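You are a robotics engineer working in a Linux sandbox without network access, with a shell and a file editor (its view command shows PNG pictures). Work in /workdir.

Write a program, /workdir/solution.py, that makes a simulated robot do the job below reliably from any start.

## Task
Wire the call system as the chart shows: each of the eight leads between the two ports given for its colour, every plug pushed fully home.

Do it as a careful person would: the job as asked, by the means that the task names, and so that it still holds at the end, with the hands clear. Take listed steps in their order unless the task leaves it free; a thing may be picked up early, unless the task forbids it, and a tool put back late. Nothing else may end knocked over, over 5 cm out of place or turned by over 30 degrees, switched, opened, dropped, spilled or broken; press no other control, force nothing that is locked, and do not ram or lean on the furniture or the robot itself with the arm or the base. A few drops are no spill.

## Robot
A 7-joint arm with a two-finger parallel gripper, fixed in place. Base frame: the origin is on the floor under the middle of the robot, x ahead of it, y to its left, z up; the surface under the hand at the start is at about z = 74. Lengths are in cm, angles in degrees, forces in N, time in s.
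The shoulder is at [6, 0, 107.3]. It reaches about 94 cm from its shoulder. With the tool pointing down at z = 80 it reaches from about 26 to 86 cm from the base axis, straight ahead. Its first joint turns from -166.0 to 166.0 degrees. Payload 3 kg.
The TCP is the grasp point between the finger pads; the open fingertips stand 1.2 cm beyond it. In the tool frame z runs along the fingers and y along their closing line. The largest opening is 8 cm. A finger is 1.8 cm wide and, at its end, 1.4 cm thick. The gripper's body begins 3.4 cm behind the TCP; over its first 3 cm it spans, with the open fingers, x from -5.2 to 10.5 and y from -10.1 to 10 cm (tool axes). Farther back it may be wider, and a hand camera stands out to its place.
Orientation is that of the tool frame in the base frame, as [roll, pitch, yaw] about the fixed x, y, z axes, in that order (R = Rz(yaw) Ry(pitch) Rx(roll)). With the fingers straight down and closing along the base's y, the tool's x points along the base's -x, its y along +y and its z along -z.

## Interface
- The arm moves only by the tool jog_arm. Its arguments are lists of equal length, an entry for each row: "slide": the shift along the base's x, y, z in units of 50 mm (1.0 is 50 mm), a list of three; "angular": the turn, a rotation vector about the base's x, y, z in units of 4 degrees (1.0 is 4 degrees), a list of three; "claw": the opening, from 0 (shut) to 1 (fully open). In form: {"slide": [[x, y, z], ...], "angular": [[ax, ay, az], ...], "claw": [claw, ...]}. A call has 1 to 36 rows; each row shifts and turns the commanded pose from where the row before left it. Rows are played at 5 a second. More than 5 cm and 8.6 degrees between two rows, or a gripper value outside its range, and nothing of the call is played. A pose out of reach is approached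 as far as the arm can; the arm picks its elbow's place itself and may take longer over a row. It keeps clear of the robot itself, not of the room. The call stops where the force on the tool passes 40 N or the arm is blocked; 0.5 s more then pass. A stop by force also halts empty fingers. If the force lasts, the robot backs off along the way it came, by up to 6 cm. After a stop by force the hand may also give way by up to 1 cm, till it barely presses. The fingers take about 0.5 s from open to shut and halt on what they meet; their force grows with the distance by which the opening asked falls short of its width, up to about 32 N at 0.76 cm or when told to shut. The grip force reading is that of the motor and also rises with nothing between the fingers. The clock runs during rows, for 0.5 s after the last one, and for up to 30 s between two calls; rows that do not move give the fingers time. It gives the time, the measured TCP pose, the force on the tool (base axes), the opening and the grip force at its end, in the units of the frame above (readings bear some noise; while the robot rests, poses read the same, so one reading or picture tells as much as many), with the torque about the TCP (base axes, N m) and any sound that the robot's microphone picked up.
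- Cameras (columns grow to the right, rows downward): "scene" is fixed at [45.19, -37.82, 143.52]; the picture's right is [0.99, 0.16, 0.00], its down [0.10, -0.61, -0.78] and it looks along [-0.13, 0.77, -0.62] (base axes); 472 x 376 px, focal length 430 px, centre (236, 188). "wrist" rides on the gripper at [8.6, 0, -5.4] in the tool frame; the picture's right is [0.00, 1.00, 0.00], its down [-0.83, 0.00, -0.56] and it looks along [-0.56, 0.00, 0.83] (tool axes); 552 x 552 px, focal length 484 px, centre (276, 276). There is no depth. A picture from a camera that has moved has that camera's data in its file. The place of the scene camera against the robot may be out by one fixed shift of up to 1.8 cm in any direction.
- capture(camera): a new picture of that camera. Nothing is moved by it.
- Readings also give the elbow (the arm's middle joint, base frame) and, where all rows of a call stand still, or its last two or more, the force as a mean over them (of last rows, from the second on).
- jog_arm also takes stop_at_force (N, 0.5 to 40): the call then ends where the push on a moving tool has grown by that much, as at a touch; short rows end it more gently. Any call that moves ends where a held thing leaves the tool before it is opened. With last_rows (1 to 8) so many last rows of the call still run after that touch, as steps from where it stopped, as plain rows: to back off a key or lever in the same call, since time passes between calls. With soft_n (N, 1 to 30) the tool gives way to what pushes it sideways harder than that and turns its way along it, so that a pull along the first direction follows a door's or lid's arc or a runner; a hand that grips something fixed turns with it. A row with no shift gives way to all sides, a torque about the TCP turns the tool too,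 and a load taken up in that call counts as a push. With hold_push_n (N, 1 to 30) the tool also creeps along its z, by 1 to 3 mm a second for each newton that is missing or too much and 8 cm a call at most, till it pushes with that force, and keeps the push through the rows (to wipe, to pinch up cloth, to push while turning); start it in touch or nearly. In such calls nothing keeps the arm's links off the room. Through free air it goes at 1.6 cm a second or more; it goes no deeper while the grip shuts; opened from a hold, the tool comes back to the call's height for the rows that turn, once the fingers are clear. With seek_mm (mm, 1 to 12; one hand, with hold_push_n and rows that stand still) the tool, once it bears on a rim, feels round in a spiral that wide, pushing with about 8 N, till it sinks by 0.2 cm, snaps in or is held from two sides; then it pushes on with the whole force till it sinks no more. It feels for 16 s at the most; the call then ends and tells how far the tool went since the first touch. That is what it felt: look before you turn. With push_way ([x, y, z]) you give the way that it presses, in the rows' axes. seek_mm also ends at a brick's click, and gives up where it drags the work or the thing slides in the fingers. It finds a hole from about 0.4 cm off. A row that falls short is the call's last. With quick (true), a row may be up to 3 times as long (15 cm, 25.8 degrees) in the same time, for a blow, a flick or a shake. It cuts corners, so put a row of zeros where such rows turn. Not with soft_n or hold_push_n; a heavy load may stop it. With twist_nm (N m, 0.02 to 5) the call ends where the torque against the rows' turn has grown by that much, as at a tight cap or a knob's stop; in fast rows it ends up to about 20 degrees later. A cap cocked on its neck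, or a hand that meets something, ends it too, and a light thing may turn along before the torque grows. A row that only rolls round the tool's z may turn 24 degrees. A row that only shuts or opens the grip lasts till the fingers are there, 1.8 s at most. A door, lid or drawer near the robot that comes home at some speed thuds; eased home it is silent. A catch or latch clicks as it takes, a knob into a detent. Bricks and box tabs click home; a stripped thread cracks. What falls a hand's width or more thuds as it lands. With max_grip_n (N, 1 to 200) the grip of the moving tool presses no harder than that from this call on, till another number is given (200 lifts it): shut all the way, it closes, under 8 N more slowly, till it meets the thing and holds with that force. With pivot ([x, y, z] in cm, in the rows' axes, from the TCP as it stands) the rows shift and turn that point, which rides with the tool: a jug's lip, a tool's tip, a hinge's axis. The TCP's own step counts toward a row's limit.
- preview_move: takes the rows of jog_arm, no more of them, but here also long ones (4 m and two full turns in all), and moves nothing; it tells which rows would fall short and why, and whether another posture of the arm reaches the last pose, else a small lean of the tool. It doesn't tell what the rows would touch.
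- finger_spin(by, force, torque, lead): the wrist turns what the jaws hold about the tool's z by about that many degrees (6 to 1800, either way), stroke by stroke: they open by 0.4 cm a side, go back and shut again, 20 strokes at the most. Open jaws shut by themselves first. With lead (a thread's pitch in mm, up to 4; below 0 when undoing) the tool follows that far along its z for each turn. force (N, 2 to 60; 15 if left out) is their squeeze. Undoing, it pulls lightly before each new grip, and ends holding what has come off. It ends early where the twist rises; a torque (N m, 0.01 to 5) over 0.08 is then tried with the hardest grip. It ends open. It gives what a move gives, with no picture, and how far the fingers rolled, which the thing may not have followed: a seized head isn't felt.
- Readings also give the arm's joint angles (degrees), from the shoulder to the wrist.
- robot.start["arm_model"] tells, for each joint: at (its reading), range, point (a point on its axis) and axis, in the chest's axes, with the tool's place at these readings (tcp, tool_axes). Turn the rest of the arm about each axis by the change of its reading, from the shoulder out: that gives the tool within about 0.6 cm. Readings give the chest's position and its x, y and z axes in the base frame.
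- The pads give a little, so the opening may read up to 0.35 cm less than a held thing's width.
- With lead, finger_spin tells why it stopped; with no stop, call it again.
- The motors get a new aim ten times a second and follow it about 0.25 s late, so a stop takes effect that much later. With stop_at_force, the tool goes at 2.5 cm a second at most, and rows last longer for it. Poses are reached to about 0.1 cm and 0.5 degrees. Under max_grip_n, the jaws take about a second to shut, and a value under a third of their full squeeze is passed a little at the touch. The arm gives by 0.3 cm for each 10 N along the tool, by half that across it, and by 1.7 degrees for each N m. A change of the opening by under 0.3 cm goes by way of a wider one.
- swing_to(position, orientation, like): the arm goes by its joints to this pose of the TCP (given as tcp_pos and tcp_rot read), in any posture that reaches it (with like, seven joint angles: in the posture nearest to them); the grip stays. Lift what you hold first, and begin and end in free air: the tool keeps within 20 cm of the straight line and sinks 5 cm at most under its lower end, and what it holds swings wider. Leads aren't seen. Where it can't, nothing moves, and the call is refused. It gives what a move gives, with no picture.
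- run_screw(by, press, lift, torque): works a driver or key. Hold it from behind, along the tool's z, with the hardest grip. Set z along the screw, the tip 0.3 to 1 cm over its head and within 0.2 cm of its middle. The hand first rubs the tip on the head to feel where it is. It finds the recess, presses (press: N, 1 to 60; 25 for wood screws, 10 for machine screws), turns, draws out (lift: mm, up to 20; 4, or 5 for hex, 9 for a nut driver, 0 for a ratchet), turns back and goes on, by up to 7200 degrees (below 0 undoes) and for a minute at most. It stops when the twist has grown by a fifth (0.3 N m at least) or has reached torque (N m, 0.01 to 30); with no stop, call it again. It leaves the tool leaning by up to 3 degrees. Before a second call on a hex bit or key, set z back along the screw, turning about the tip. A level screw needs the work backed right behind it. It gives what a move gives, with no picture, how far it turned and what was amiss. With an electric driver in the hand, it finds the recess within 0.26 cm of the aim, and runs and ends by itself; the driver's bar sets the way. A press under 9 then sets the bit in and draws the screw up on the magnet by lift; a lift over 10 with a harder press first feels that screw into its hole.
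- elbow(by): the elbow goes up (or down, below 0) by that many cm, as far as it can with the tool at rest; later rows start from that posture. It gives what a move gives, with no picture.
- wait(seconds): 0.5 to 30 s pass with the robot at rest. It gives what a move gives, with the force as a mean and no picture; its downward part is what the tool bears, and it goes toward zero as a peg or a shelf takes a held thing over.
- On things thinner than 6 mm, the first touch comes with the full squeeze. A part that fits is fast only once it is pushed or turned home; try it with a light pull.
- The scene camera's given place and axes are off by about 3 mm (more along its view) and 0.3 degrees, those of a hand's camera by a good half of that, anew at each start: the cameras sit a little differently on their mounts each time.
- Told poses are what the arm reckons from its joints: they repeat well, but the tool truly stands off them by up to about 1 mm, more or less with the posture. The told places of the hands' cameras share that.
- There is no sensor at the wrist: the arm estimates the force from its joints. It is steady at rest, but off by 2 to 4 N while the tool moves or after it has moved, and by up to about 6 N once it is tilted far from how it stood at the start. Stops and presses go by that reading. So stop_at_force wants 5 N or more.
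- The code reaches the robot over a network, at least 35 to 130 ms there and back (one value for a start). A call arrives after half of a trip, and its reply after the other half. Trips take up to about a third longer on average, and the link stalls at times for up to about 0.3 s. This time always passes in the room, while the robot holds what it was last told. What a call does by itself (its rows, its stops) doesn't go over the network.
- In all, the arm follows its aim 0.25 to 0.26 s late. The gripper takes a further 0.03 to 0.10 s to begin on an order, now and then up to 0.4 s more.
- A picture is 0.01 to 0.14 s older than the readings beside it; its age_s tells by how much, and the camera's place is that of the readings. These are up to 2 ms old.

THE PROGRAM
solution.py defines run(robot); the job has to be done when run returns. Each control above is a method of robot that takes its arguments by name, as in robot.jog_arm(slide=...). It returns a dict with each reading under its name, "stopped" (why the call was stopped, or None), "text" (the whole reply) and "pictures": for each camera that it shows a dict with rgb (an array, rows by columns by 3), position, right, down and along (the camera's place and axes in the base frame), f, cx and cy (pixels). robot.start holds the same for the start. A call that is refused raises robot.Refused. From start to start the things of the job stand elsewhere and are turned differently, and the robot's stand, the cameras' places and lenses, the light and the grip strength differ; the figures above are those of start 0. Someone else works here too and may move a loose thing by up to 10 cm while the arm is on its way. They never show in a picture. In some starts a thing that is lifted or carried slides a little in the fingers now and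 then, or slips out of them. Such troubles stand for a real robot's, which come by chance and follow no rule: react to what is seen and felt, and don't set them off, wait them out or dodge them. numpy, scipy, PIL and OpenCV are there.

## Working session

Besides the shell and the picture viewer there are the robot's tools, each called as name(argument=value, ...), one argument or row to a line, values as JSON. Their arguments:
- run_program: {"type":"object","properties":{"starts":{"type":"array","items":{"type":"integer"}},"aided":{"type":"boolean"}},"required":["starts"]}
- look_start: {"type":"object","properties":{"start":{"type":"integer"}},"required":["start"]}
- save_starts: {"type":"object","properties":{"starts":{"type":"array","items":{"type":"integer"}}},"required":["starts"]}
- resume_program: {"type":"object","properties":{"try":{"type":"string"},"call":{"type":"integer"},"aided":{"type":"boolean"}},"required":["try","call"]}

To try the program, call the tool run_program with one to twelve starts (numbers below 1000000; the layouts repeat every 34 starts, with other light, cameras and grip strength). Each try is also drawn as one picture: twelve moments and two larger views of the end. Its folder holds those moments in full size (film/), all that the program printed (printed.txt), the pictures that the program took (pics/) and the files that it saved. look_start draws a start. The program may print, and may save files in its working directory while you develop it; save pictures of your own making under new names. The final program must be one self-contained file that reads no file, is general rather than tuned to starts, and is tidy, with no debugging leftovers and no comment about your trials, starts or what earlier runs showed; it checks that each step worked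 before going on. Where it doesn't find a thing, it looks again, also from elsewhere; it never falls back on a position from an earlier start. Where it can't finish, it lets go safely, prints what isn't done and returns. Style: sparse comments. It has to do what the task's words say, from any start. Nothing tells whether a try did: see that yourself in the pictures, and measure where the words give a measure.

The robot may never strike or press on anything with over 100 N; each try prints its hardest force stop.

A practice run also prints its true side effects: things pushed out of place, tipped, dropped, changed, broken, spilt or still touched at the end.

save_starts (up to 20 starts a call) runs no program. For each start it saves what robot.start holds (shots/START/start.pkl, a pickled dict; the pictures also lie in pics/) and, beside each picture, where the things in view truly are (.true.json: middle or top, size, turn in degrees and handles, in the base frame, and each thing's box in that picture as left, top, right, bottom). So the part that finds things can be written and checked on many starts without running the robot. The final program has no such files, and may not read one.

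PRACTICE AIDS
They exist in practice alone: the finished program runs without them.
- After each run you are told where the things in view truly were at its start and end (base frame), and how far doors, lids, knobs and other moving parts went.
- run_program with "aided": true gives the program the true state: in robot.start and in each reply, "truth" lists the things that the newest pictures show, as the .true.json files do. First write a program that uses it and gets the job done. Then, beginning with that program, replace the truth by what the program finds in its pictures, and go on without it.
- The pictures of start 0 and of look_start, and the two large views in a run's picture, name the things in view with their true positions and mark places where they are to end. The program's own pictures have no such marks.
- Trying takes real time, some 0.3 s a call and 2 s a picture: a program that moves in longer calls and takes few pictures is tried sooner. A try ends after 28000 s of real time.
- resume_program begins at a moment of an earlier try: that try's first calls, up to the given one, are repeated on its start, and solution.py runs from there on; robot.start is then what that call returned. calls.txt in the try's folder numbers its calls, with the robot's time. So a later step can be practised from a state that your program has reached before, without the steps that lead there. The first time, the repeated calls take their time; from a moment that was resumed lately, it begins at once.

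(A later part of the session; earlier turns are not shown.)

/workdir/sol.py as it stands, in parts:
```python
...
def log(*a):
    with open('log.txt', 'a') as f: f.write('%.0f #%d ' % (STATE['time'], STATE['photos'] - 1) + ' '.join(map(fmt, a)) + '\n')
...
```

run_program(
  starts=[1,3,8,11,21,29],
  aided=true,
)

```text
start 1: the program ran to its end; ended at 988 s after 669 calls; force stops 1, the hardest at 40 N; side effects: none; picture: runs/014_start1/film.png
truly, at the start (base frame, cm): white lead middle [42.4, 50.7, 74.3]; white plug middle [54.0, 47.4, 74.6], turned -116.0 degrees; white plug middle [52.0, 43.5, 74.6], turned -116.0 degrees; pink lead middle [37.5, 28.3, 74.5]; pink plug middle [46.1, 36.8, 74.6], turned -48.0 degrees; pink plug middle [48.4, 33.9, 74.6], turned -56.0 degrees; purple lead middle [34.7, 31.8, 74.4]; purple plug middle [46.1, 27.8, 74.6], turned -116.0 degrees; purple plug middle [44.1, 24.8, 74.7], turned -117.0 degrees; green lead middle [42.1, 20.6, 74.4]; green plug middle [54.1, 18.3, 74.6], turned -107.0 degrees; green plug middle [52.6, 14.3, 74.6], turned -112.0 degrees; red lead middle [37.2, 8.4, 74.3]; red plug middle [49.1, 10.0, 74.6], turned -93.0 degrees; red plug middle [48.8, 5.6, 74.6], turned -93.0 degrees; blue lead middle [35.8, 0.4, 74.3]
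truly, at the end (base frame, cm): white lead middle [46.2, 23.0, 75.8]; white plug middle [57.6, 29.1, 77.5], turned -90.0 degrees; white plug middle [57.6, 16.3, 77.5], turned -90.0 degrees; pink lead middle [46.3, 43.1, 75.6]; pink plug middle [57.9, 50.5, 77.5], turned -90.0 degrees; pink plug middle [57.9, 37.5, 77.5], turned -90.0 degrees; purple lead middle [48.0, 33.2, 75.9]; purple plug middle [57.6, 46.0, 77.5], turned -90.0 degrees; purple plug middle [57.6, 20.7, 77.5], turned -92.0 degrees; green lead middle [48.1, 30.2, 75.0]; green plug middle [54.1, 19.7, 74.6], turned 33.0 degrees; green plug middle [51.5, 18.9, 74.6], turned 14.0 degrees; red lead middle [47.5, -8.9, 76.2]; red plug middle [57.6, 3.3, 77.5], turned -87.0 degrees; red plug middle [57.7, -21.0, 77.5], turned -90.0 degrees; blue lead middle [46.2, 0.7, 75.6]
Not done: green plug in sound LINE, green plug in computer SOUND

start 3: the program ran to its end; ended at 877 s after 603 calls; force stops 1, the hardest at 40 N; side effects: none; picture: runs/014_start3/film.png
truly, at the start (base frame, cm): white lead middle [0.9, 54.4, 74.3]; white plug middle [5.8, 65.4, 74.6], turned -35.0 degrees; white plug middle [9.4, 62.9, 74.6], turned -35.0 degrees; pink lead middle [7.1, 49.2, 74.3]; pink plug middle [13.2, 59.9, 74.6], turned -40.0 degrees; pink plug middle [16.5, 57.0, 74.6], turned -40.0 degrees; purple lead middle [17.3, 49.5, 74.3]; purple plug middle [25.2, 58.5, 74.6], turned -52.0 degrees; purple plug middle [27.9, 55.1, 74.6], turned -52.0 degrees; green lead middle [17.4, 38.3, 74.3]; green plug middle [27.4, 47.7, 74.6], turned -55.0 degrees; green plug middle [26.5, 42.9, 74.6], turned -38.0 degrees; red lead middle [22.7, 34.2, 74.4]; red plug middle [31.6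, 39.8, 74.6], turned -79.0 degrees; red plug middle [35.4, 37.3, 74.6], turned -69.0 degrees; blue lead middle [40.6, 22.4, 74.3]
truly, at the end (base frame, cm): white lead middle [24.3, 49.8, 76.1]; white plug middle [27.2, 61.4, 77.5], turned -45.0 degrees; white plug middle [36.3, 52.3, 77.7], turned -45.0 degrees; pink lead middle [10.9, 62.8, 75.9]; pink plug middle [12.3, 76.6, 77.5], turned -44.0 degrees; pink plug middle [21.5, 67.5, 77.5], turned -45.0 degrees; purple lead middle [16.7, 58.2, 75.9]; purple plug middle [15.3, 73.3, 77.5], turned -45.0 degrees; purple plug middle [33.2, 55.4, 77.5], turned -47.0 degrees; green lead middle [25.0, 48.8, 76.0]; green plug middle [24.5, 64.5, 77.5], turned -45.0 degrees; green plug middle [39.5, 49.4, 77.5], turned -45.0 degrees; red lead middle [46.5, 28.1, 76.0]; red plug middle [45.4, 43.2, 77.5], turned -45.0 degrees; red plug middle [62.7, 25.9, 77.5], turned -45.0 degrees; blue lead middle [43.6, 30.7, 75.4]
Not done: blue plug in hub NET 1

start 8: the program ran to its end; ended at 741 s after 499 calls; force stops 0; side effects: none; picture: runs/014_start8/film.png
truly, at the start (base frame, cm): white lead middle [1.3, 54.1, 74.2]; white plug middle [7.4, 64.4, 74.6], turned -41.0 degrees; white plug middle [10.7, 61.6, 74.6], turned -41.0 degrees; pink lead middle [14.3, 60.2, 74.3]; pink plug middle [21.4, 70.3, 74.6], turned -49.0 degrees; pink plug middle [24.3, 67.0, 74.6], turned -49.0 degrees; purple lead middle [17.9, 47.4, 74.3]; purple plug middle [25.0, 57.0, 74.6], turned -47.0 degrees; purple plug middle [28.0, 53.8, 74.6], turned -47.0 degrees; green lead middle [29.3, 35.9, 74.4]; green plug middle [31.7, 47.8, 74.6], turned -20.0 degrees; green plug middle [35.8, 46.4, 74.6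], turned -20.0 degrees; red lead middle [39.6, 34.7, 74.5]; red plug middle [47.6, 43.7, 74.6], turned -58.0 degrees; red plug middle [49.9, 39.9, 74.6], turned -58.0 degrees; blue lead middle [32.3, 28.6, 74.3]
truly, at the end (base frame, cm): white lead middle [27.3, 52.2, 75.8]; white plug middle [30.8, 64.9, 77.5], turned -45.0 degrees; white plug middle [39.8, 55.8, 77.5], turned -45.0 degrees; pink lead middle [14.4, 66.3, 76.4]; pink plug middle [15.8, 80.2, 77.5], turned -45.0 degrees; pink plug middle [25.0, 71.0, 77.5], turned 132.0 degrees; purple lead middle [20.8, 61.1, 75.7]; purple plug middle [18.8, 76.8, 77.5], turned -45.0 degrees; purple plug middle [36.8, 58.9, 77.5], turned -46.0 degrees; green lead middle [30.2, 51.6, 76.2]; green plug middle [28.0, 68.0, 77.5], turned -45.0 degrees; green plug middle [43.1, 53.0, 77.5], turned -45.0 degrees; red lead middle [50.7, 31.8, 79.4]; red plug middle [49.0, 46.7, 77.5], turned -46.0 degrees; red plug middle [66.1, 29.5, 77.5], turned -48.0 degrees; blue lead middle [40.9, 39.8, 75.8]
Not done: yellow plug in hub NET 2

start 11: the program ran to its end; ended at 879 s after 547 calls; force stops 3, the hardest at 61 N; side effects: none; picture: runs/014_start11/film.png
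truly, at the start (base frame, cm): white lead middle [60.5, -1.0, 74.3]; white plug middle [71.6, -5.6, 74.6], turned -123.0 degrees; white plug middle [69.2, -9.3, 74.6], turned -123.0 degrees; pink lead middle [47.9, 0.0, 74.2]; pink plug middle [58.5, -6.3, 74.6], turned -131.0 degrees; pink plug middle [55.6, -9.6, 74.6], turned -131.0 degrees; purple lead middle [49.8, -13.5, 74.3]; purple plug middle [60.2, -19.5, 74.6], turned -130.0 degrees; purple plug middle [57.4, -22.8, 74.6], turned -130.0 degrees; green lead middle [40.9, -22.8, 74.3]; green plug middle [52.0, -27.5, 74.6], turned -119.0 degrees; green plug middle [49.9, -31.3, 74.6], turned -119.0 degrees; red lead middle [31.1, -26.9, 74.3]; red plug middle [43.1, -28.3, 74.6], turned -107.0 degrees; red plug middle [41.7, -32.5, 74.6], turned -107.0 degrees; blue lead middle [22.4, -30.8, 74.3]
truly, at the end (base frame, cm): white lead middle [55.0, -19.7, 75.8]; white plug middle [64.9, -23.7, 77.5], turned -135.0 degrees; pink lead middle [57.9, -12.4, 75.2]; pink plug middle [63.7, -4.5, 74.7], turned -42.0 degrees; pink plug middle [70.9, -17.8, 77.5], turned -135.0 degrees; purple lead middle [60.5, -14.3, 75.7]; purple plug middle [76.8, -11.8, 77.5], turned -133.0 degrees; purple plug middle [58.9, -29.7, 77.5], turned -135.0 degrees; green lead middle [52.7, -21.2, 75.7]; green plug middle [68.0, -21.0, 77.5], turned -135.0 degrees; red lead middle [30.9, -43.6, 76.2]; red plug middle [29.5, -59.2, 77.5], turned -135.0 degrees; orange lead middle [22.7, -49.8, 75.5]; orange plug middle [26.5, -62.1, 77.4], turned -135.0 degrees; yellow lead middle [23.1, -50.3, 76.0]; yellow plug middle [23.6, -65.2, 77.5], turned -135.0 degrees
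All eight leads are plugged in.

start 21: the program ran to its end; ended at 911 s after 626 calls; force stops 2, the hardest at 40 N; side effects: none; picture: runs/014_start21/film.png
truly, at the start (base frame, cm): white lead middle [41.1, 49.0, 74.3]; white plug middle [53.3, 50.9, 74.6], turned -86.0 degrees; white plug middle [52.5, 46.1, 74.6], turned -97.0 degrees; pink lead middle [52.1, 51.4, 74.3]; pink plug middle [64.8, 49.7, 74.6], turned -110.0 degrees; pink plug middle [62.2, 45.8, 74.6], turned -98.0 degrees; purple lead middle [44.1, 30.4, 74.4]; purple plug middle [56.2, 30.4, 74.6], turned -101.0 degrees; purple plug middle [55.3, 26.4, 74.6], turned -102.0 degrees; green lead middle [50.6, 27.0, 74.3]; green plug middle [62.9, 25.0, 74.6], turned -110.0 degrees; green plug middle [61.0, 21.0, 74.6], turned -105.0 degrees; red lead middle [46.4, 13.3, 74.3]; red plug middle [58.4, 12.6, 74.6], turned -104.0 degrees; red plug middle [57.3, 8.3, 74.6], turned -104.0 degrees; blue lead middle [48.7, -3.4, 74.3]
truly, at the end (base frame, cm): white lead middle [56.4, 29.0, 75.6]; white plug middle [67.6, 34.1, 77.5], turned -90.0 degrees; white plug middle [67.6, 21.3, 77.5], turned -90.0 degrees; pink lead middle [56.3, 48.6, 75.7]; pink plug middle [67.9, 55.5, 77.5], turned -90.0 degrees; pink plug middle [67.9, 42.5, 77.5], turned -90.0 degrees; purple lead middle [57.9, 38.5, 75.9]; purple plug middle [67.6, 51.0, 77.5], turned -89.0 degrees; purple plug middle [67.6, 25.6, 77.5], turned -91.0 degrees; green lead middle [58.8, 27.4, 76.2]; green plug middle [67.9, 17.0, 77.5], turned -90.0 degrees; green plug middle [67.9, 38.3, 77.5], turned -90.0 degrees; red lead middle [58.0, -2.4, 76.1]; red plug middle [67.6, 8.4, 77.4], turned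 -90.0 degrees; red plug middle [67.7, -16.0, 77.5], turned -91.0 degrees; blue lead middle [56.9, 4.0, 75.9]
Not done: yellow plug in power NET

start 29: the program ran to its end; ended at 980 s after 651 calls; force stops 0; side effects: none; picture: runs/014_start29/film.png
truly, at the start (base frame, cm): white lead middle [36.0, 40.6, 74.3]; white plug middle [47.9, 41.5, 74.6], turned -96.0 degrees; white plug middle [47.5, 37.1, 74.6], turned -96.0 degrees; pink lead middle [46.7, 42.4, 74.4]; pink plug middle [59.0, 43.6, 74.6], turned -97.0 degrees; pink plug middle [58.5, 39.2, 74.6], turned -97.0 degrees; purple lead middle [47.4, 25.6, 74.4]; purple plug middle [59.3, 26.2, 74.6], turned -102.0 degrees; purple plug middle [58.4, 21.9, 74.6], turned -102.0 degrees; green lead middle [39.5, 25.8, 74.3]; green plug middle [51.5, 23.2, 74.6], turned -113.0 degrees; green plug middle [49.8, 19.1, 74.6], turned -113.0 degrees; red lead middle [47.3, 11.6, 74.3]; red plug middle [58.3, 16.6, 74.6], turned -76.0 degrees; red plug middle [59.3, 12.3, 74.6], turned -76.0 degrees; blue lead middle [43.8, 4.6, 74.3]
truly, at the end (base frame, cm): white lead middle [51.3, 28.5, 75.7]; white plug middle [62.6, 34.1, 77.5], turned -90.0 degrees; white plug middle [62.6, 21.3, 77.5], turned -90.0 degrees; pink lead middle [43.0, 35.3, 74.7]; pink plug middle [47.1, 48.5, 74.6], turned -34.0 degrees; purple lead middle [41.5, 31.2, 74.6]; purple plug middle [48.6, 29.4, 75.1], turned 111.0 degrees; purple plug middle [52.1, 24.1, 74.6], turned 72.0 degrees; green lead middle [52.2, 27.4, 75.8]; green plug middle [62.9, 38.3, 77.5], turned -90.0 degrees; green plug middle [62.9, 17.0, 77.5], turned -90.0 degrees; red lead middle [52.6, -3.7, 76.1]; red plug middle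 [62.6, 8.4, 77.6], turned -89.0 degrees; red plug middle [62.7, -16.0, 77.5], turned -91.0 degrees; blue lead middle [51.3, 5.9, 75.7]; blue plug middle [62.8, 12.7, 77.5], turned -90.0 degrees
Not done: pink plug in sender SOUND, pink plug in sound SCREEN, purple plug in sender VIDEO, purple plug in computer VIDEO
```

```bash
cd /workdir && cat > sl.py <<'EOF'
# short log: hides the smooth plugs
import sys,re,glob
for d in sys.argv[1:]:
  for f in sorted(glob.glob('runs/'+d+'/log.txt')):
    L=open(f).read().splitlines(); print('==',f)
    blocks=[];cur=[]
    for l in L:
        if ' find ' in l and cur: blocks.append(cur); cur=[]
        cur.append(l)
    blocks.append(cur)
    for b in blocks:
        t='\n'.join(b)
        smooth='SEATED' in t and '!' not in t and 'push' not in t and t.count('inspect')==1
        if smooth: print(b[0].split(' (')[0],'ok',re.search('SEATED (.*)',t).group(1)); continue
        for l in b:
            if ' seat ' in l or ' rack ' in l or 'calibrated' in l: continue
            l=re.sub(r'; the commanded pose is now the measured one|stopped in row \d+: ','',l); l=re.sub(r'(\d\.\d)\d',r'\1',l) if ' held ' not in l and ' take ' not in l and 'insert' not in l else l
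            print('   ',l[:170])
EOF
python3 sl.py 014_start1 014_start3
```

```text
== runs/014_start1/log.txt
56 #14 find orange 1 ok power OUT 2 1
85 #20 find orange 1 ok hub POWER 2
    113 #26 find yellow 1 (([-21.0 -32.0 0.6 22.7] 0.8) ([-20.0 -34.3 0.6 29.5] 0.8))
    118 #29 inspect yellow [-21.1 -32.0 0.6 22.9 2.4 0.7] 0.8 
    118 #29 grip 2.2 rel [-1.6 0.2 1.3] skew -22.0 gap 2.9 lean 20
    126 #32 inspect yellow [-20.0 -34.3 0.5 29.8 0.5 0.2] 0.8 
    126 #32 grip 0.9 rel [-1.6 -0.1 1.3] skew 22.0 gap 3.4 lean 20
    134 #35 pinch 0.0 [-23.5 -33.0 1.2] [22.9 0.0] gap 1.5 head 22.9 behind 2.6
    144 #35 take 0.58 [0.02 0.06 0.05] (-0.50 2.00 3.50)
    146 #36 lifted 0.5 (-0.1 1.3 -1.2)
    146 #36 spot [-12.0 -40.0 1.7] 0.2
156 #38 find yellow 1 ok hub NET 2 3
188 #44 find yellow 1 ok power NET 4
223 #50 find red 1 ok power OUT 1 5
257 #56 find red 1 ok computer POWER 6
    287 #62 find blue 1 (([-11.0 -10.4 0.5 -12.0] 0.8) ([-12.1 -14.7 0.6 -12.1] 0.8))
    294 #65 inspect blue [-11.1 -10.5 0.5 -12.2 0.5 -3.3] 0.8 
    294 #65 grip 0.9 rel [-0.9 0.0 1.0] skew -32.0 gap 3.9 lean 13
    301 #68 inspect blue [-12.1 -14.7 0.5 -12.1 0.6 -2.4] 0.8 
    301 #68 grip 0.5 rel [-0.0 -0.0 0.9] skew -22.0 gap 3.4 lean 6
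    310 #68 take 1.54 [-0.00 0.10 0.13] (0.20 2.40 2.40)
    313 #69 held [-0.03 0.00 -1.10 0.00 -6.00 0.00] 1.54
    315 #70 held [-0.03 0.00 -1.10 0.00 -6.00 0.00] 1.54
    320 #70 insert True [0.37 0.05 -0.04] (0.99 -0.01 0.07) it sank and bears again, or is h
    320 #70 SEATED hub NET 1 7
    325 #71 find blue 1 (([-8.0 -7.3 0.5 25.6] 0.8))
    330 #74 inspect blue [-8.0 -7.3 0.4 26.8 -1.4 -1.0] 0.8 
    330 #74 grip 0.8 rel [-0.4 -0.0 0.9] skew 0.0 gap 2.1 lean 6
    336 #77 pinch 0.1 [-12.5 -9.6 1.2] [28.8 0.0] gap 1.6 head 28.8 behind 5.1
    344 #77   !move [-12.6 -9.6 1.2] None (0.4 1.5 0.0) the force on the tool passed its limit at 40 N (the readings are from after the stop)
    344 #77 take 0.32 [0.00 0.02 0.04] (0.40 1.50 0.00)
    346 #78 lifted 0.3 (1.2 1.9 -2.8)
    346 #78 spot [-12.0 -3.0 1.7] 0.2
356 #80 find blue 1 ok computer NET 8
    390 #86 find purple 1 (([-12.8 17.3 0.5 -26.7] 0.8) ([-14.9 14.2 0.5 -26.8] 0.9))
    396 #89 inspect purple [-12.8 17.3 0.5 -26.2 -1.9 -0.8] 0.8 (truth ([-12.9 17.1 0.6] -26.0 88))
    396 #89 grip 1.3 rel [-1.5 0.2 1.3] skew -32.0 gap 4.4 lean 20
    402 #92 inspect purple [-14.9 14.2 0.5 -26.2 -3.8 -1.0] 0.8 (truth ([-14.9 14.1 0.7] -27.0 86))
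    402 #92 grip 0.6 rel [-1.2 -0.2 1.3] skew 22.0 gap 3.8 lean 20
    410 #92 take 1.92 [0.12 0.00 0.05] (-0.80 1.30 -2.80)
    412 #93 held [0.52 0.00 -1.70 0.00 -20.00 0.00] 1.92 true in hand [1.07 -0.14 -1.75] (0.98 86)
    415 #94 held [0.52 0.00 -1.70 0.00 -20.00 0.00] 1.92 true in hand [1.07 -0.07 -1.79] (0.98 86)
    420 #94 insert True [0.50 -0.00 -0.09] (0.71 0.04 0.07) it sank and bears again, or is h
    420 #94 SEATED computer VIDEO 9
    425 #95 find purple 1 (([-12.1 17.5 0.5 -10.9] 0.9))
    430 #98 inspect purple [-12.2 17.4 0.5 -10.9 -1.9 -3.1] 0.8 (truth ([-12.2 17.3 0.6] -11.0 88))
    430 #98 grip 0.0 rel [-0.4 -0.0 0.9] skew 0.0 gap 2.9 lean 6
    438 #98 take 1.92 [-0.03 0.04 0.09] (-1.30 0.40 0.90)
    442 #99 held [0.37 0.00 -1.10 0.00 -6.00 0.00] 1.92 true in hand [0.39 -0.10 -0.98] (-0.02 89)
    444 #100 held [0.37 0.00 -1.10 0.00 -6.00 0.00] 1.92 true in hand [0.43 -0.08 -1.01] (-0.02 89)
    457 #100 insert False [4.57 0.39 -3.46] None 
    460 #101 held [0.37 0.00 -1.10 0.00 -6.00 0.00] 1.92 true in hand [0.41 -0.14 -0.99] (-0.02 89)
    460 #101 spot [-17.0 30.0 2.0] 0.4
    468 #103 find purple 1 (([-16.5 30.8 0.5 55.9] 0.9))
    473 #106 inspect purple [-16.5 30.8 0.5 54.9 -2.2 -1.9] 0.8 (truth ([-16.6 30.6 0.6] 54.9 88))
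    473 #106 grip 0.0 rel [-0.4 -0.0 0.9] skew 0.0 gap 2.9 lean 6
    482 #106 take 1.92 [-0.02 -0.03 0.04] (-0.50 1.50 -0.40)
    486 #107 held [0.38 0.00 -1.06 0.00 -6.00 0.00] 1.92 true in hand [0.32 -0.13 -1.04] (0.98 88)
    487 #108 held [0.38 0.00 -1.06 0.00 -6.00 0.00] 1.92 true in hand [0.42 -0.11 -1.01] (-0.02 88)
    501 #108 insert False [5.60 0.22 -3.56] None 
    503 #109 held [0.38 0.00 -1.06 0.00 -6.00 0.00] 1.92 true in hand [0.37 -0.11 -0.97] (-0.02 88)
    503 #109 spot [-22.0 34.0 2.0] 0.3
    512 #111 find purple 1 (([-22.2 35.1 0.6 65.6] 0.9))
    517 #114 inspect purple [-22.2 35.1 0.4 65.7 -1.0 2.5] 0.9 (truth ([-22.2 34.9 0.6] 65.9 88))
    517 #114 grip 0.0 rel [-0.4 0.0 0.9] skew 0.0 gap 2.9 lean 6
    526 #114 take 1.92 [-0.03 0.01 -0.03] (0.10 -0.40 -1.50)
    529 #115 held [0.35 0.00 -0.99 0.00 -6.00 0.00] 1.92 true in hand [0.30 -0.11 -0.94] (-0.02 89)
    531 #116 held [0.35 0.00 -0.99 0.00 -6.00 0.00] 1.92 true in hand [0.28 -0.07 -0.94] (-0.02 89)
    545 #116 insert False [5.79 0.18 -3.43] None 
    547 #117 held [0.35 0.00 -0.99 0.00 -6.00 0.00] 1.92 true in hand [0.26 -0.05 -0.94] (-0.02 89)
    547 #117 spot [-16.0 32.0 1.9] 0.2
555 #119 find white 1 ok computer USB 10
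591 #125 find white 1 ok sound USB 11
    621 #131 find green 1 (([-3.9 9.2 0.5 -18.1] 0.8) ([-5.6 5.3 0.5 -44.2] 0.7))
    627 #134 inspect green [-4.0 9.1 0.6 -18.2 1.1 5.6] 0.8 (truth ([-3.8 8.9 0.6] 161.9 90))
    627 #134 grip none
    634 #137 inspect green [-5.6 5.2 0.5 -45.8 1.1 8.5] 0.7 (truth ([-5.5 4.9 0.6] 134.9 90))
    634 #137 grip 3.9 rel [-1.1 0.0 1.1] skew 22.0 gap 2.4 lean 20
    641 #140 pinch 2.1 [-7.4 10.3 1.2] [-18.2 -0.0] gap 1.5 head -18.2 behind 3.6
    647 #143 pinch 1.1 [-12.5 12.5 1.6] [-53.8 9.0] gap 1.5 head -53.8 behind 10.1
    651 #144 find green 1 (([-3.9 9.2 0.5 -17.9] 0.8) ([-5.6 5.3 0.5 -44.1] 0.7))
    657 #147 inspect green [-4.0 9.1 0.6 -18.2 0.9 5.1] 0.8 (truth ([-3.8 8.9 0.6] 161.9 90))
    657 #147 grip none
    665 #150 inspect green [-5.6 5.2 0.5 -45.7 1.1 8.1] 0.7 (truth ([-5.5 4.9 0.6] 134.9 90))
    665 #150 grip 4.3 rel [-1.1 0.0 1.1] skew 22.0 gap 2.4 lean 20
    673 #153 pinch 2.0 [-7.4 10.3 1.2] [-18.2 -0.0] gap 1.5 head -18.2 behind 3.6
    679 #156 pinch 1.0 [-12.5 12.5 1.6] [-71.8 9.0] gap 2.2 head -51.8 behind 10.1
    686 #156 take -1 [0.90 -0.31 7.75] (0.00 0.60 -2.20)
    692 #157 find green 1 (([-3.9 9.2 0.5 -17.8] 0.8) ([-5.6 5.3 0.5 -43.9] 0.7))
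    698 #160 inspect green [-4.0 9.1 0.5 -18.6 1.1 3.6] 0.8 (truth ([-3.8 8.9 0.6] 161.9 90))
    698 #160 grip none
    705 #163 inspect green [-5.6 5.3 0.5 -45.5 -0.0 7.4] 0.8 (truth ([-5.5 4.9 0.6] 134.9 90))
    705 #163 grip 21.3 rel [-1.1 -0.0 1.1] skew 32.0 gap 3.4 lean 20
    712 #166 pinch 0.7 [-12.8 13.0 1.8] [-56.6 18.0] gap 1.5 head -56.6 behind 10.1
    718 #166 take -1 [0.08 0.40 9.49] (0.60 1.50 -0.10)
    726 #169 pinch 1.3 [-12.4 12.5 1.7] [-51.5 18.0] gap 1.5 head -51.5 behind 10.1
    735 #169 take -1 [-0.49 0.87 9.34] (0.10 0.10 0.10)
740 #170 find pink 1 ok sender SOUND 12
774 #176 find pink 1 ok sound SCREEN 13
    803 #182 find purple 1 (([-18.1 35.0 0.5 42.2] 0.9))
    808 #185 inspect purple [-18.1 35.0 0.5 41.4 -2.3 -1.5] 0.8 (truth ([-18.1 34.8 0.6] 41.9 90))
    808 #185 grip 4.6 rel [-0.0 -0.0 1.2] skew -12.0 gap 3.3 lean 6
    814 #188 pinch 0.3 [-21.1 26.8 1.2] [87.4 0.0] gap 1.5 head 87.4 behind 9.6
    822 #188 take 0.29 [-0.02 0.04 0.05] (-1.50 -0.50 2.60)
    825 #189 lifted 0.2 (-0.7 -0.2 0.0)
    825 #189 spot [-8.0 22.0 1.7] 1.2
837 #191 find purple 1 ok sender VIDEO 14
    867 #197 find green 1 (([-5.0 9.3 0.5 -56.7] 0.8) ([-7.5 8.6 0.5 -74.1] 0.8))
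    873 #200 inspect green [-5.0 9.3 0.5 -57.0 0.8 13.4] 0.8 (truth ([-4.9 9.0 0.6] 122.9 90))
    873 #200 grip 16.4 rel [-1.5 0.0 1.4] skew 32.0 gap 2.9 lean 20
    880 #203 inspect green [-7.6 8.6 0.6 -75.7 0.4 1.8] 0.8 (truth ([-7.5 8.2 0.6] 103.9 90))
    880 #203 grip 5.0 rel [-1.5 -0.2 1.4] skew 32.0 gap 2.9 lean 20
    888 #206 pinch 2.3 [-9.3 15.4 1.5] [-51.0 18.0] gap 1.1 head -51.0 behind 7.6
    896 #209 pinch 2.5 [-9.2 15.4 1.8] [-33.7 18.0] gap 2.4 head -73.7 behind 7.1
    899 #210 find green 1 (([-5.0 9.4 0.5 -57.1] 0.9) ([-7.5 8.6 0.5 -74.8] 0.8))
    905 #213 inspect green [-5.0 9.3 0.5 -56.9 0.5 12.2] 0.8 (truth ([-4.9 9.0 0.6] 122.9 90))
    905 #213 grip 16.8 rel [-1.5 0.0 1.4] skew 32.0 gap 2.9 lean 20
    912 #216 inspect green [-7.6 8.6 0.6 -75.5 -0.0 3.8] 0.8 (truth ([-7.5 8.2 0.6] 103.9 90))
    912 #216 grip 5.6 rel [-1.5 -0.1 1.4] skew 32.0 gap 2.9 lean 20
    920 #219 pinch 2.5 [-9.2 15.5 1.5] [-52.9 18.0] gap 1.2 head -52.9 behind 7.6
    930 #222 pinch 2.1 [-9.2 15.4 1.9] [-33.5 18.0] gap 2.4 head -73.5 behind 7.1
    932 #223 find green 1 (([-5.0 9.4 0.5 -57.1] 0.8) ([-7.5 8.7 0.5 -74.6] 0.8))
    938 #226 inspect green [-5.1 9.3 0.5 -56.8 0.2 6.7] 0.8 (truth ([-4.9 9.0 0.6] 122.9 90))
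    938 #226 grip 16.4 rel [-1.5 -0.1 1.4] skew 32.0 gap 2.9 lean 20
    946 #229 inspect green [-7.6 8.6 0.6 -75.7 0.4 -0.3] 0.8 (truth ([-7.5 8.2 0.6] 103.9 90))
    946 #229 grip 4.8 rel [-1.5 -0.2 1.4] skew 32.0 gap 2.9 lean 20
    953 #232 pinch 2.1 [-9.3 15.4 1.6] [-52.8 18.0] gap 1.2 head -52.8 behind 7.6
    960 #232 take -1 [0.38 0.12 7.37] (0.00 0.30 -0.80)
    968 #235 pinch 2.5 [-9.0 14.9 1.8] [-47.8 18.0] gap 2.1 head -67.8 behind 6.6
== runs/014_start3/log.txt
56 #14 find orange 1 ok power OUT 2 1
88 #20 find orange 1 ok hub POWER 2
    119 #26 find yellow 1 (([-12.1 -35.2 0.5 30.2] 0.8) ([-9.8 -39.0 0.5 30.3] 0.8))
    125 #29 inspect yellow [-12.1 -35.2 0.5 30.1 1.7 0.2] 0.8 
    125 #29 grip 2.3 rel [-1.5 -0.0 1.1] skew 12.0 gap 2.5 lean 20
    132 #32 inspect yellow [-9.9 -39.0 0.5 30.4 1.5 0.9] 0.8 
    132 #32 grip 0.0 rel [-0.4 0.0 0.9] skew 0.0 gap 2.5 lean 6
    142 #32 take 1.53 [0.03 0.06 0.07] (1.00 0.80 0.30)
    144 #33 held [0.28 0.00 -1.06 0.00 -6.00 0.00] 1.53
    146 #34 held [0.28 0.00 -1.06 0.00 -6.00 0.00] 1.52
    152 #34 insert True [-0.07 0.04 -0.03] (0.64 0.62 0.06) it sank and bears again, or is h
    152 #34 SEATED power NET 3
156 #35 find yellow 1 ok hub NET 2 4
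186 #41 find red 1 ok power OUT 1 5
    220 #47 find red 1 (([-10.7 0.6 0.5 57.4] 0.8))
    226 #50 inspect red [-10.6 0.6 0.5 58.6 1.1 -7.2] 0.7 (truth ([-10.6 0.4 0.6] 59.0 90))
    226 #50 grip 3.6 rel [-0.0 -0.0 1.2] skew -32.0 gap 3.4 lean 6
    233 #53 pinch 0.3 [-15.5 -8.1 1.2] [60.6 0.0] gap 1.5 head 60.6 behind 10.1
    243 #53   !move [-15.5 -8.1 1.2] None (-0.3 0.3 0.8) the force on the tool passed its limit at 40 N (the readings are from after the stop)
    243 #53 take 0.34 [0.00 0.01 0.05] (-0.30 0.30 0.80)
    246 #54 lifted 0.3 (1.8 -0.4 -2.8)
    246 #54 spot [-11.0 -18.0 1.7] 4.4
256 #56 find red 1 ok computer POWER 6
    290 #62 find blue 1 (([-10.8 -13.3 0.5 38.9] 0.8) ([-6.6 -16.8 0.4 41.1] 0.8))
    296 #65 inspect blue [-10.7 -13.3 0.4 38.8 -0.5 -3.6] 0.8 
    296 #65 grip 1.5 rel [-0.9 -0.1 1.0] skew 12.0 gap 3.0 lean 13
    305 #68 inspect blue [-6.6 -16.8 0.5 41.1 0.7 -5.0] 0.8 
    305 #68 grip 1.4 rel [-1.1 0.0 1.1] skew -22.0 gap 3.4 lean 20
    314 #71 pinch 0.9 [-12.7 -14.9 1.2] [38.8 0.0] gap 1.5 head 38.8 behind 2.6
    322 #71 take -1 [0.05 0.01 0.37] (-1.60 -0.60 9.60)
    330 #74 pinch 2.1 [-12.3 -21.8 1.3] [41.1 9.0] gap 1.5 head 41.1 behind 7.6
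    334 #75 find blue 1 (([-10.7 -13.2 0.5 38.8] 0.8) ([-6.6 -16.8 0.4 40.7] 0.8))
    340 #78 inspect blue [-10.7 -13.3 0.5 39.0 0.6 -3.5] 0.8 
    340 #78 grip 1.2 rel [-1.1 -0.1 1.1] skew 12.0 gap 3.0 lean 20
    348 #81 inspect blue [-6.6 -16.8 0.4 41.2 0.8 -4.7] 0.8 
    348 #81 grip 1.4 rel [-1.1 0.0 1.1] skew -22.0 gap 3.4 lean 20
    356 #84 pinch 0.6 [-13.2 -15.2 1.2] [39.0 0.0] gap 1.6 head 39.0 behind 3.1
    363 #84   !move [-13.1 -15.3 1.6] None (-0.8 -1.2 7.6) the force on the tool changed by as much as was asked; the commanded pose now lies on the row's line, as far along 
    363 #84 take -1 [0.05 -0.07 0.38] (-0.80 -1.20 7.60)
    372 #87 pinch 1.5 [-12.3 -21.8 1.3] [41.2 9.0] gap 1.5 head 41.2 behind 7.6
375 #88 find blue 1 ok computer NET 7
    410 #94 find blue 1 (([-2.1 -18.4 0.5 42.8] 0.9))
    416 #97 inspect blue [-2.1 -18.4 0.5 45.1 2.1 -3.8] 0.8 
    416 #97 grip none
    422 #100 pinch 3.5 [-7.0 -22.8 1.3] [9.1 9.0] gap 2.3 head 29.1 behind 6.6
    425 #101 find blue 1 (([-2.1 -18.5 0.6 -135.1] 0.7))
    431 #104 inspect blue [-2.1 -18.4 0.6 45.1 2.2 -4.4] 0.8 
    431 #104 grip none
    436 #107 pinch 4.0 [-7.5 -23.1 1.2] [3.1 0.0] gap 2.3 head 23.1 behind 7.1
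    440 #108 find blue 1 (([-2.1 -18.4 0.5 -134.9] 0.7))
    446 #111 inspect blue [-2.2 -18.5 0.6 45.3 2.5 -5.4] 0.8 
    446 #111 grip none
    451 #114 pinch 3.9 [-7.0 -22.8 1.3] [9.4 9.0] gap 2.3 head 29.4 behind 6.6
456 #115 find purple 1 ok sender VIDEO 8
487 #121 find purple 1 ok computer VIDEO 9
    515 #127 find white 1 (([-13.7 36.5 0.6 11.1] 0.9) ([-12.8 32.2 0.5 10.8] 0.9))
    520 #130 inspect white [-12.8 32.2 0.5 11.6 -2.9 3.1] 0.8 (truth ([-12.8 32.2 0.6] 10.0 90))
    520 #130 grip 0.7 rel [-1.1 0.2 1.1] skew -22.0 gap 3.0 lean 20
    530 #133 inspect white [-13.6 36.5 0.5 11.3 -2.3 1.8] 0.8 (truth ([-13.6 36.5 0.6] 10.0 90))
    530 #133 grip 0.0 rel [-0.4 0.0 0.9] skew 0.0 gap 2.6 lean 6
    540 #133 take 1.52 [-0.03 -0.00 -0.01] (1.10 -1.70 0.90)
    544 #134 held [0.38 0.00 -1.00 0.00 -6.00 0.00] 1.52 true in hand [0.36 -0.06 -0.98] (0.02 90)
    546 #135 held [0.38 0.00 -1.00 0.00 -6.00 0.00] 1.52 true in hand [0.42 -0.07 -0.99] (0.02 90)
    552 #135 insert True [-0.06 0.01 -0.09] (0.50 0.46 0.03) it sank and bears again, or is h
    552 #135 SEATED sound USB 10
    557 #136 find white 1 (([-13.4 31.8 0.5 63.1] 0.9))
    563 #139 inspect white [-13.5 31.8 0.6 62.6 -6.2 6.8] 0.8 (truth ([-13.4 31.6 0.7] 61.0 85))
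    563 #139 grip 0.9 rel [-0.0 0.1 0.9] skew 0.0 gap 2.6 lean 6
    569 #142 pinch 2.4 [-16.4 26.1 1.8] [68.6 18.0] gap 1.2 head 68.6 behind 6.6
    574 #143 find white 1 (([-13.3 31.7 0.5 62.9] 0.8))
    580 #146 inspect white [-13.4 31.8 0.6 62.8 -5.7 6.4] 0.8 (truth ([-13.4 31.6 0.7] 61.0 85))
    580 #146 grip 1.2 rel [-0.0 0.1 0.9] skew 0.0 gap 2.6 lean 6
    586 #149 pinch 2.0 [-16.2 26.5 1.9] [66.8 18.0] gap 1.1 head 66.8 behind 6.1
    591 #150 find white 1 (([-13.3 31.8 0.5 63.0] 0.9))
    597 #153 inspect white [-13.5 31.8 0.7 62.6 -6.6 6.5] 0.8 (truth ([-13.4 31.6 0.7] 61.0 85))
    597 #153 grip 1.6 rel [-0.0 0.1 0.9] skew 0.0 gap 2.6 lean 6
    603 #156 pinch 2.1 [-16.2 26.5 1.9] [66.6 18.0] gap 1.1 head 66.6 behind 6.1
610 #158 find green 2 ok sound LINE 11
    644 #164 find green 1 (([-15.7 -14.2 0.5 -87.1] 0.7))
    650 #167 inspect green [-15.7 -14.3 0.7 -85.5 -2.4 -9.1] 0.8 (truth ([-15.6 -14.6 0.7] -86.9 87))
    650 #167 grip 3.1 rel [-1.2 -0.1 1.3] skew -12.0 gap 2.5 lean 20
    656 #170 pinch 0.1 [-15.8 -9.2 1.2] [-93.5 -0.0] gap 1.5 head -93.5 behind 5.1
    665 #170 take 0.25 [0.05 -0.06 0.00] (-0.90 -0.50 0.80)
    668 #171 lifted 0.2 (1.1 -0.1 -2.4)
    668 #171 spot [-9.0 -2.0 1.7] 2.5
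679 #173 find green 1 ok computer SOUND 12
    710 #179 find pink 1 (([-12.5 27.4 0.6 8.9] 0.8) ([-12.2 23.1 0.7 5.5] 0.8))
    716 #182 inspect pink [-12.5 27.4 0.5 8.8 1.6 3.6] 0.8 (truth ([-12.3 27.4 0.6] 8.0 90))
    716 #182 grip 1.0 rel [-0.0 0.1 1.0] skew -32.0 gap 2.9 lean 6
    724 #185 inspect pink [-12.1 23.0 0.5 5.4 1.6 -8.1] 0.7 (truth ([-11.9 22.9 0.6] 5.0 90))
    724 #185 grip 0.0 rel [-0.4 -0.1 1.0] skew 0.0 gap 2.1 lean 6
    732 #185 take 1.08 [-0.02 0.07 -0.06] (0.00 0.70 -1.20)
    734 #186 held [0.36 0.00 -0.99 0.00 -6.00 0.00] 1.08 true in hand [0.57 -0.06 -0.95] (1.02 90)
    737 #187 held [0.36 0.00 -0.99 0.00 -6.00 0.00] 1.08 true in hand [0.57 -0.01 -0.96] (1.02 90)
    743 #187 insert True [-0.07 0.01 -0.02] (0.42 0.45 0.03) it sank and bears again, or is h
    743 #187 SEATED sound SCREEN 13
748 #188 find pink 1 ok sender SOUND 14
    778 #194 find blue 1 (([-2.2 -18.7 0.5 -138.2] 0.8))
    784 #197 inspect blue [-2.2 -18.7 0.6 41.8 1.1 -4.8] 0.8 
    784 #197 grip none
    790 #200 pinch 3.8 [-6.9 -22.5 1.5] [9.8 18.0] gap 1.9 head 29.8 behind 6.1
    792 #201 find blue 1 (([-2.2 -18.7 0.5 -138.1] 0.8))
    798 #204 inspect blue [-2.2 -18.7 0.6 40.8 -1.5 -2.2] 0.8 
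    798 #204 grip none
    805 #207 pinch 3.6 [-6.8 -22.4 1.6] [8.8 18.0] gap 1.9 head 28.8 behind 6.1
    808 #208 find blue 1 (([-2.1 -18.7 0.5 -138.5] 0.8))
    814 #211 inspect blue [-2.2 -18.7 0.6 41.7 0.9 -4.8] 0.8 
    814 #211 grip none
    820 #214 pinch 3.4 [-6.9 -22.4 1.6] [7.7 18.0] gap 1.8 head 27.7 behind 6.1
825 #215 find white 1 ok computer USB 15
```

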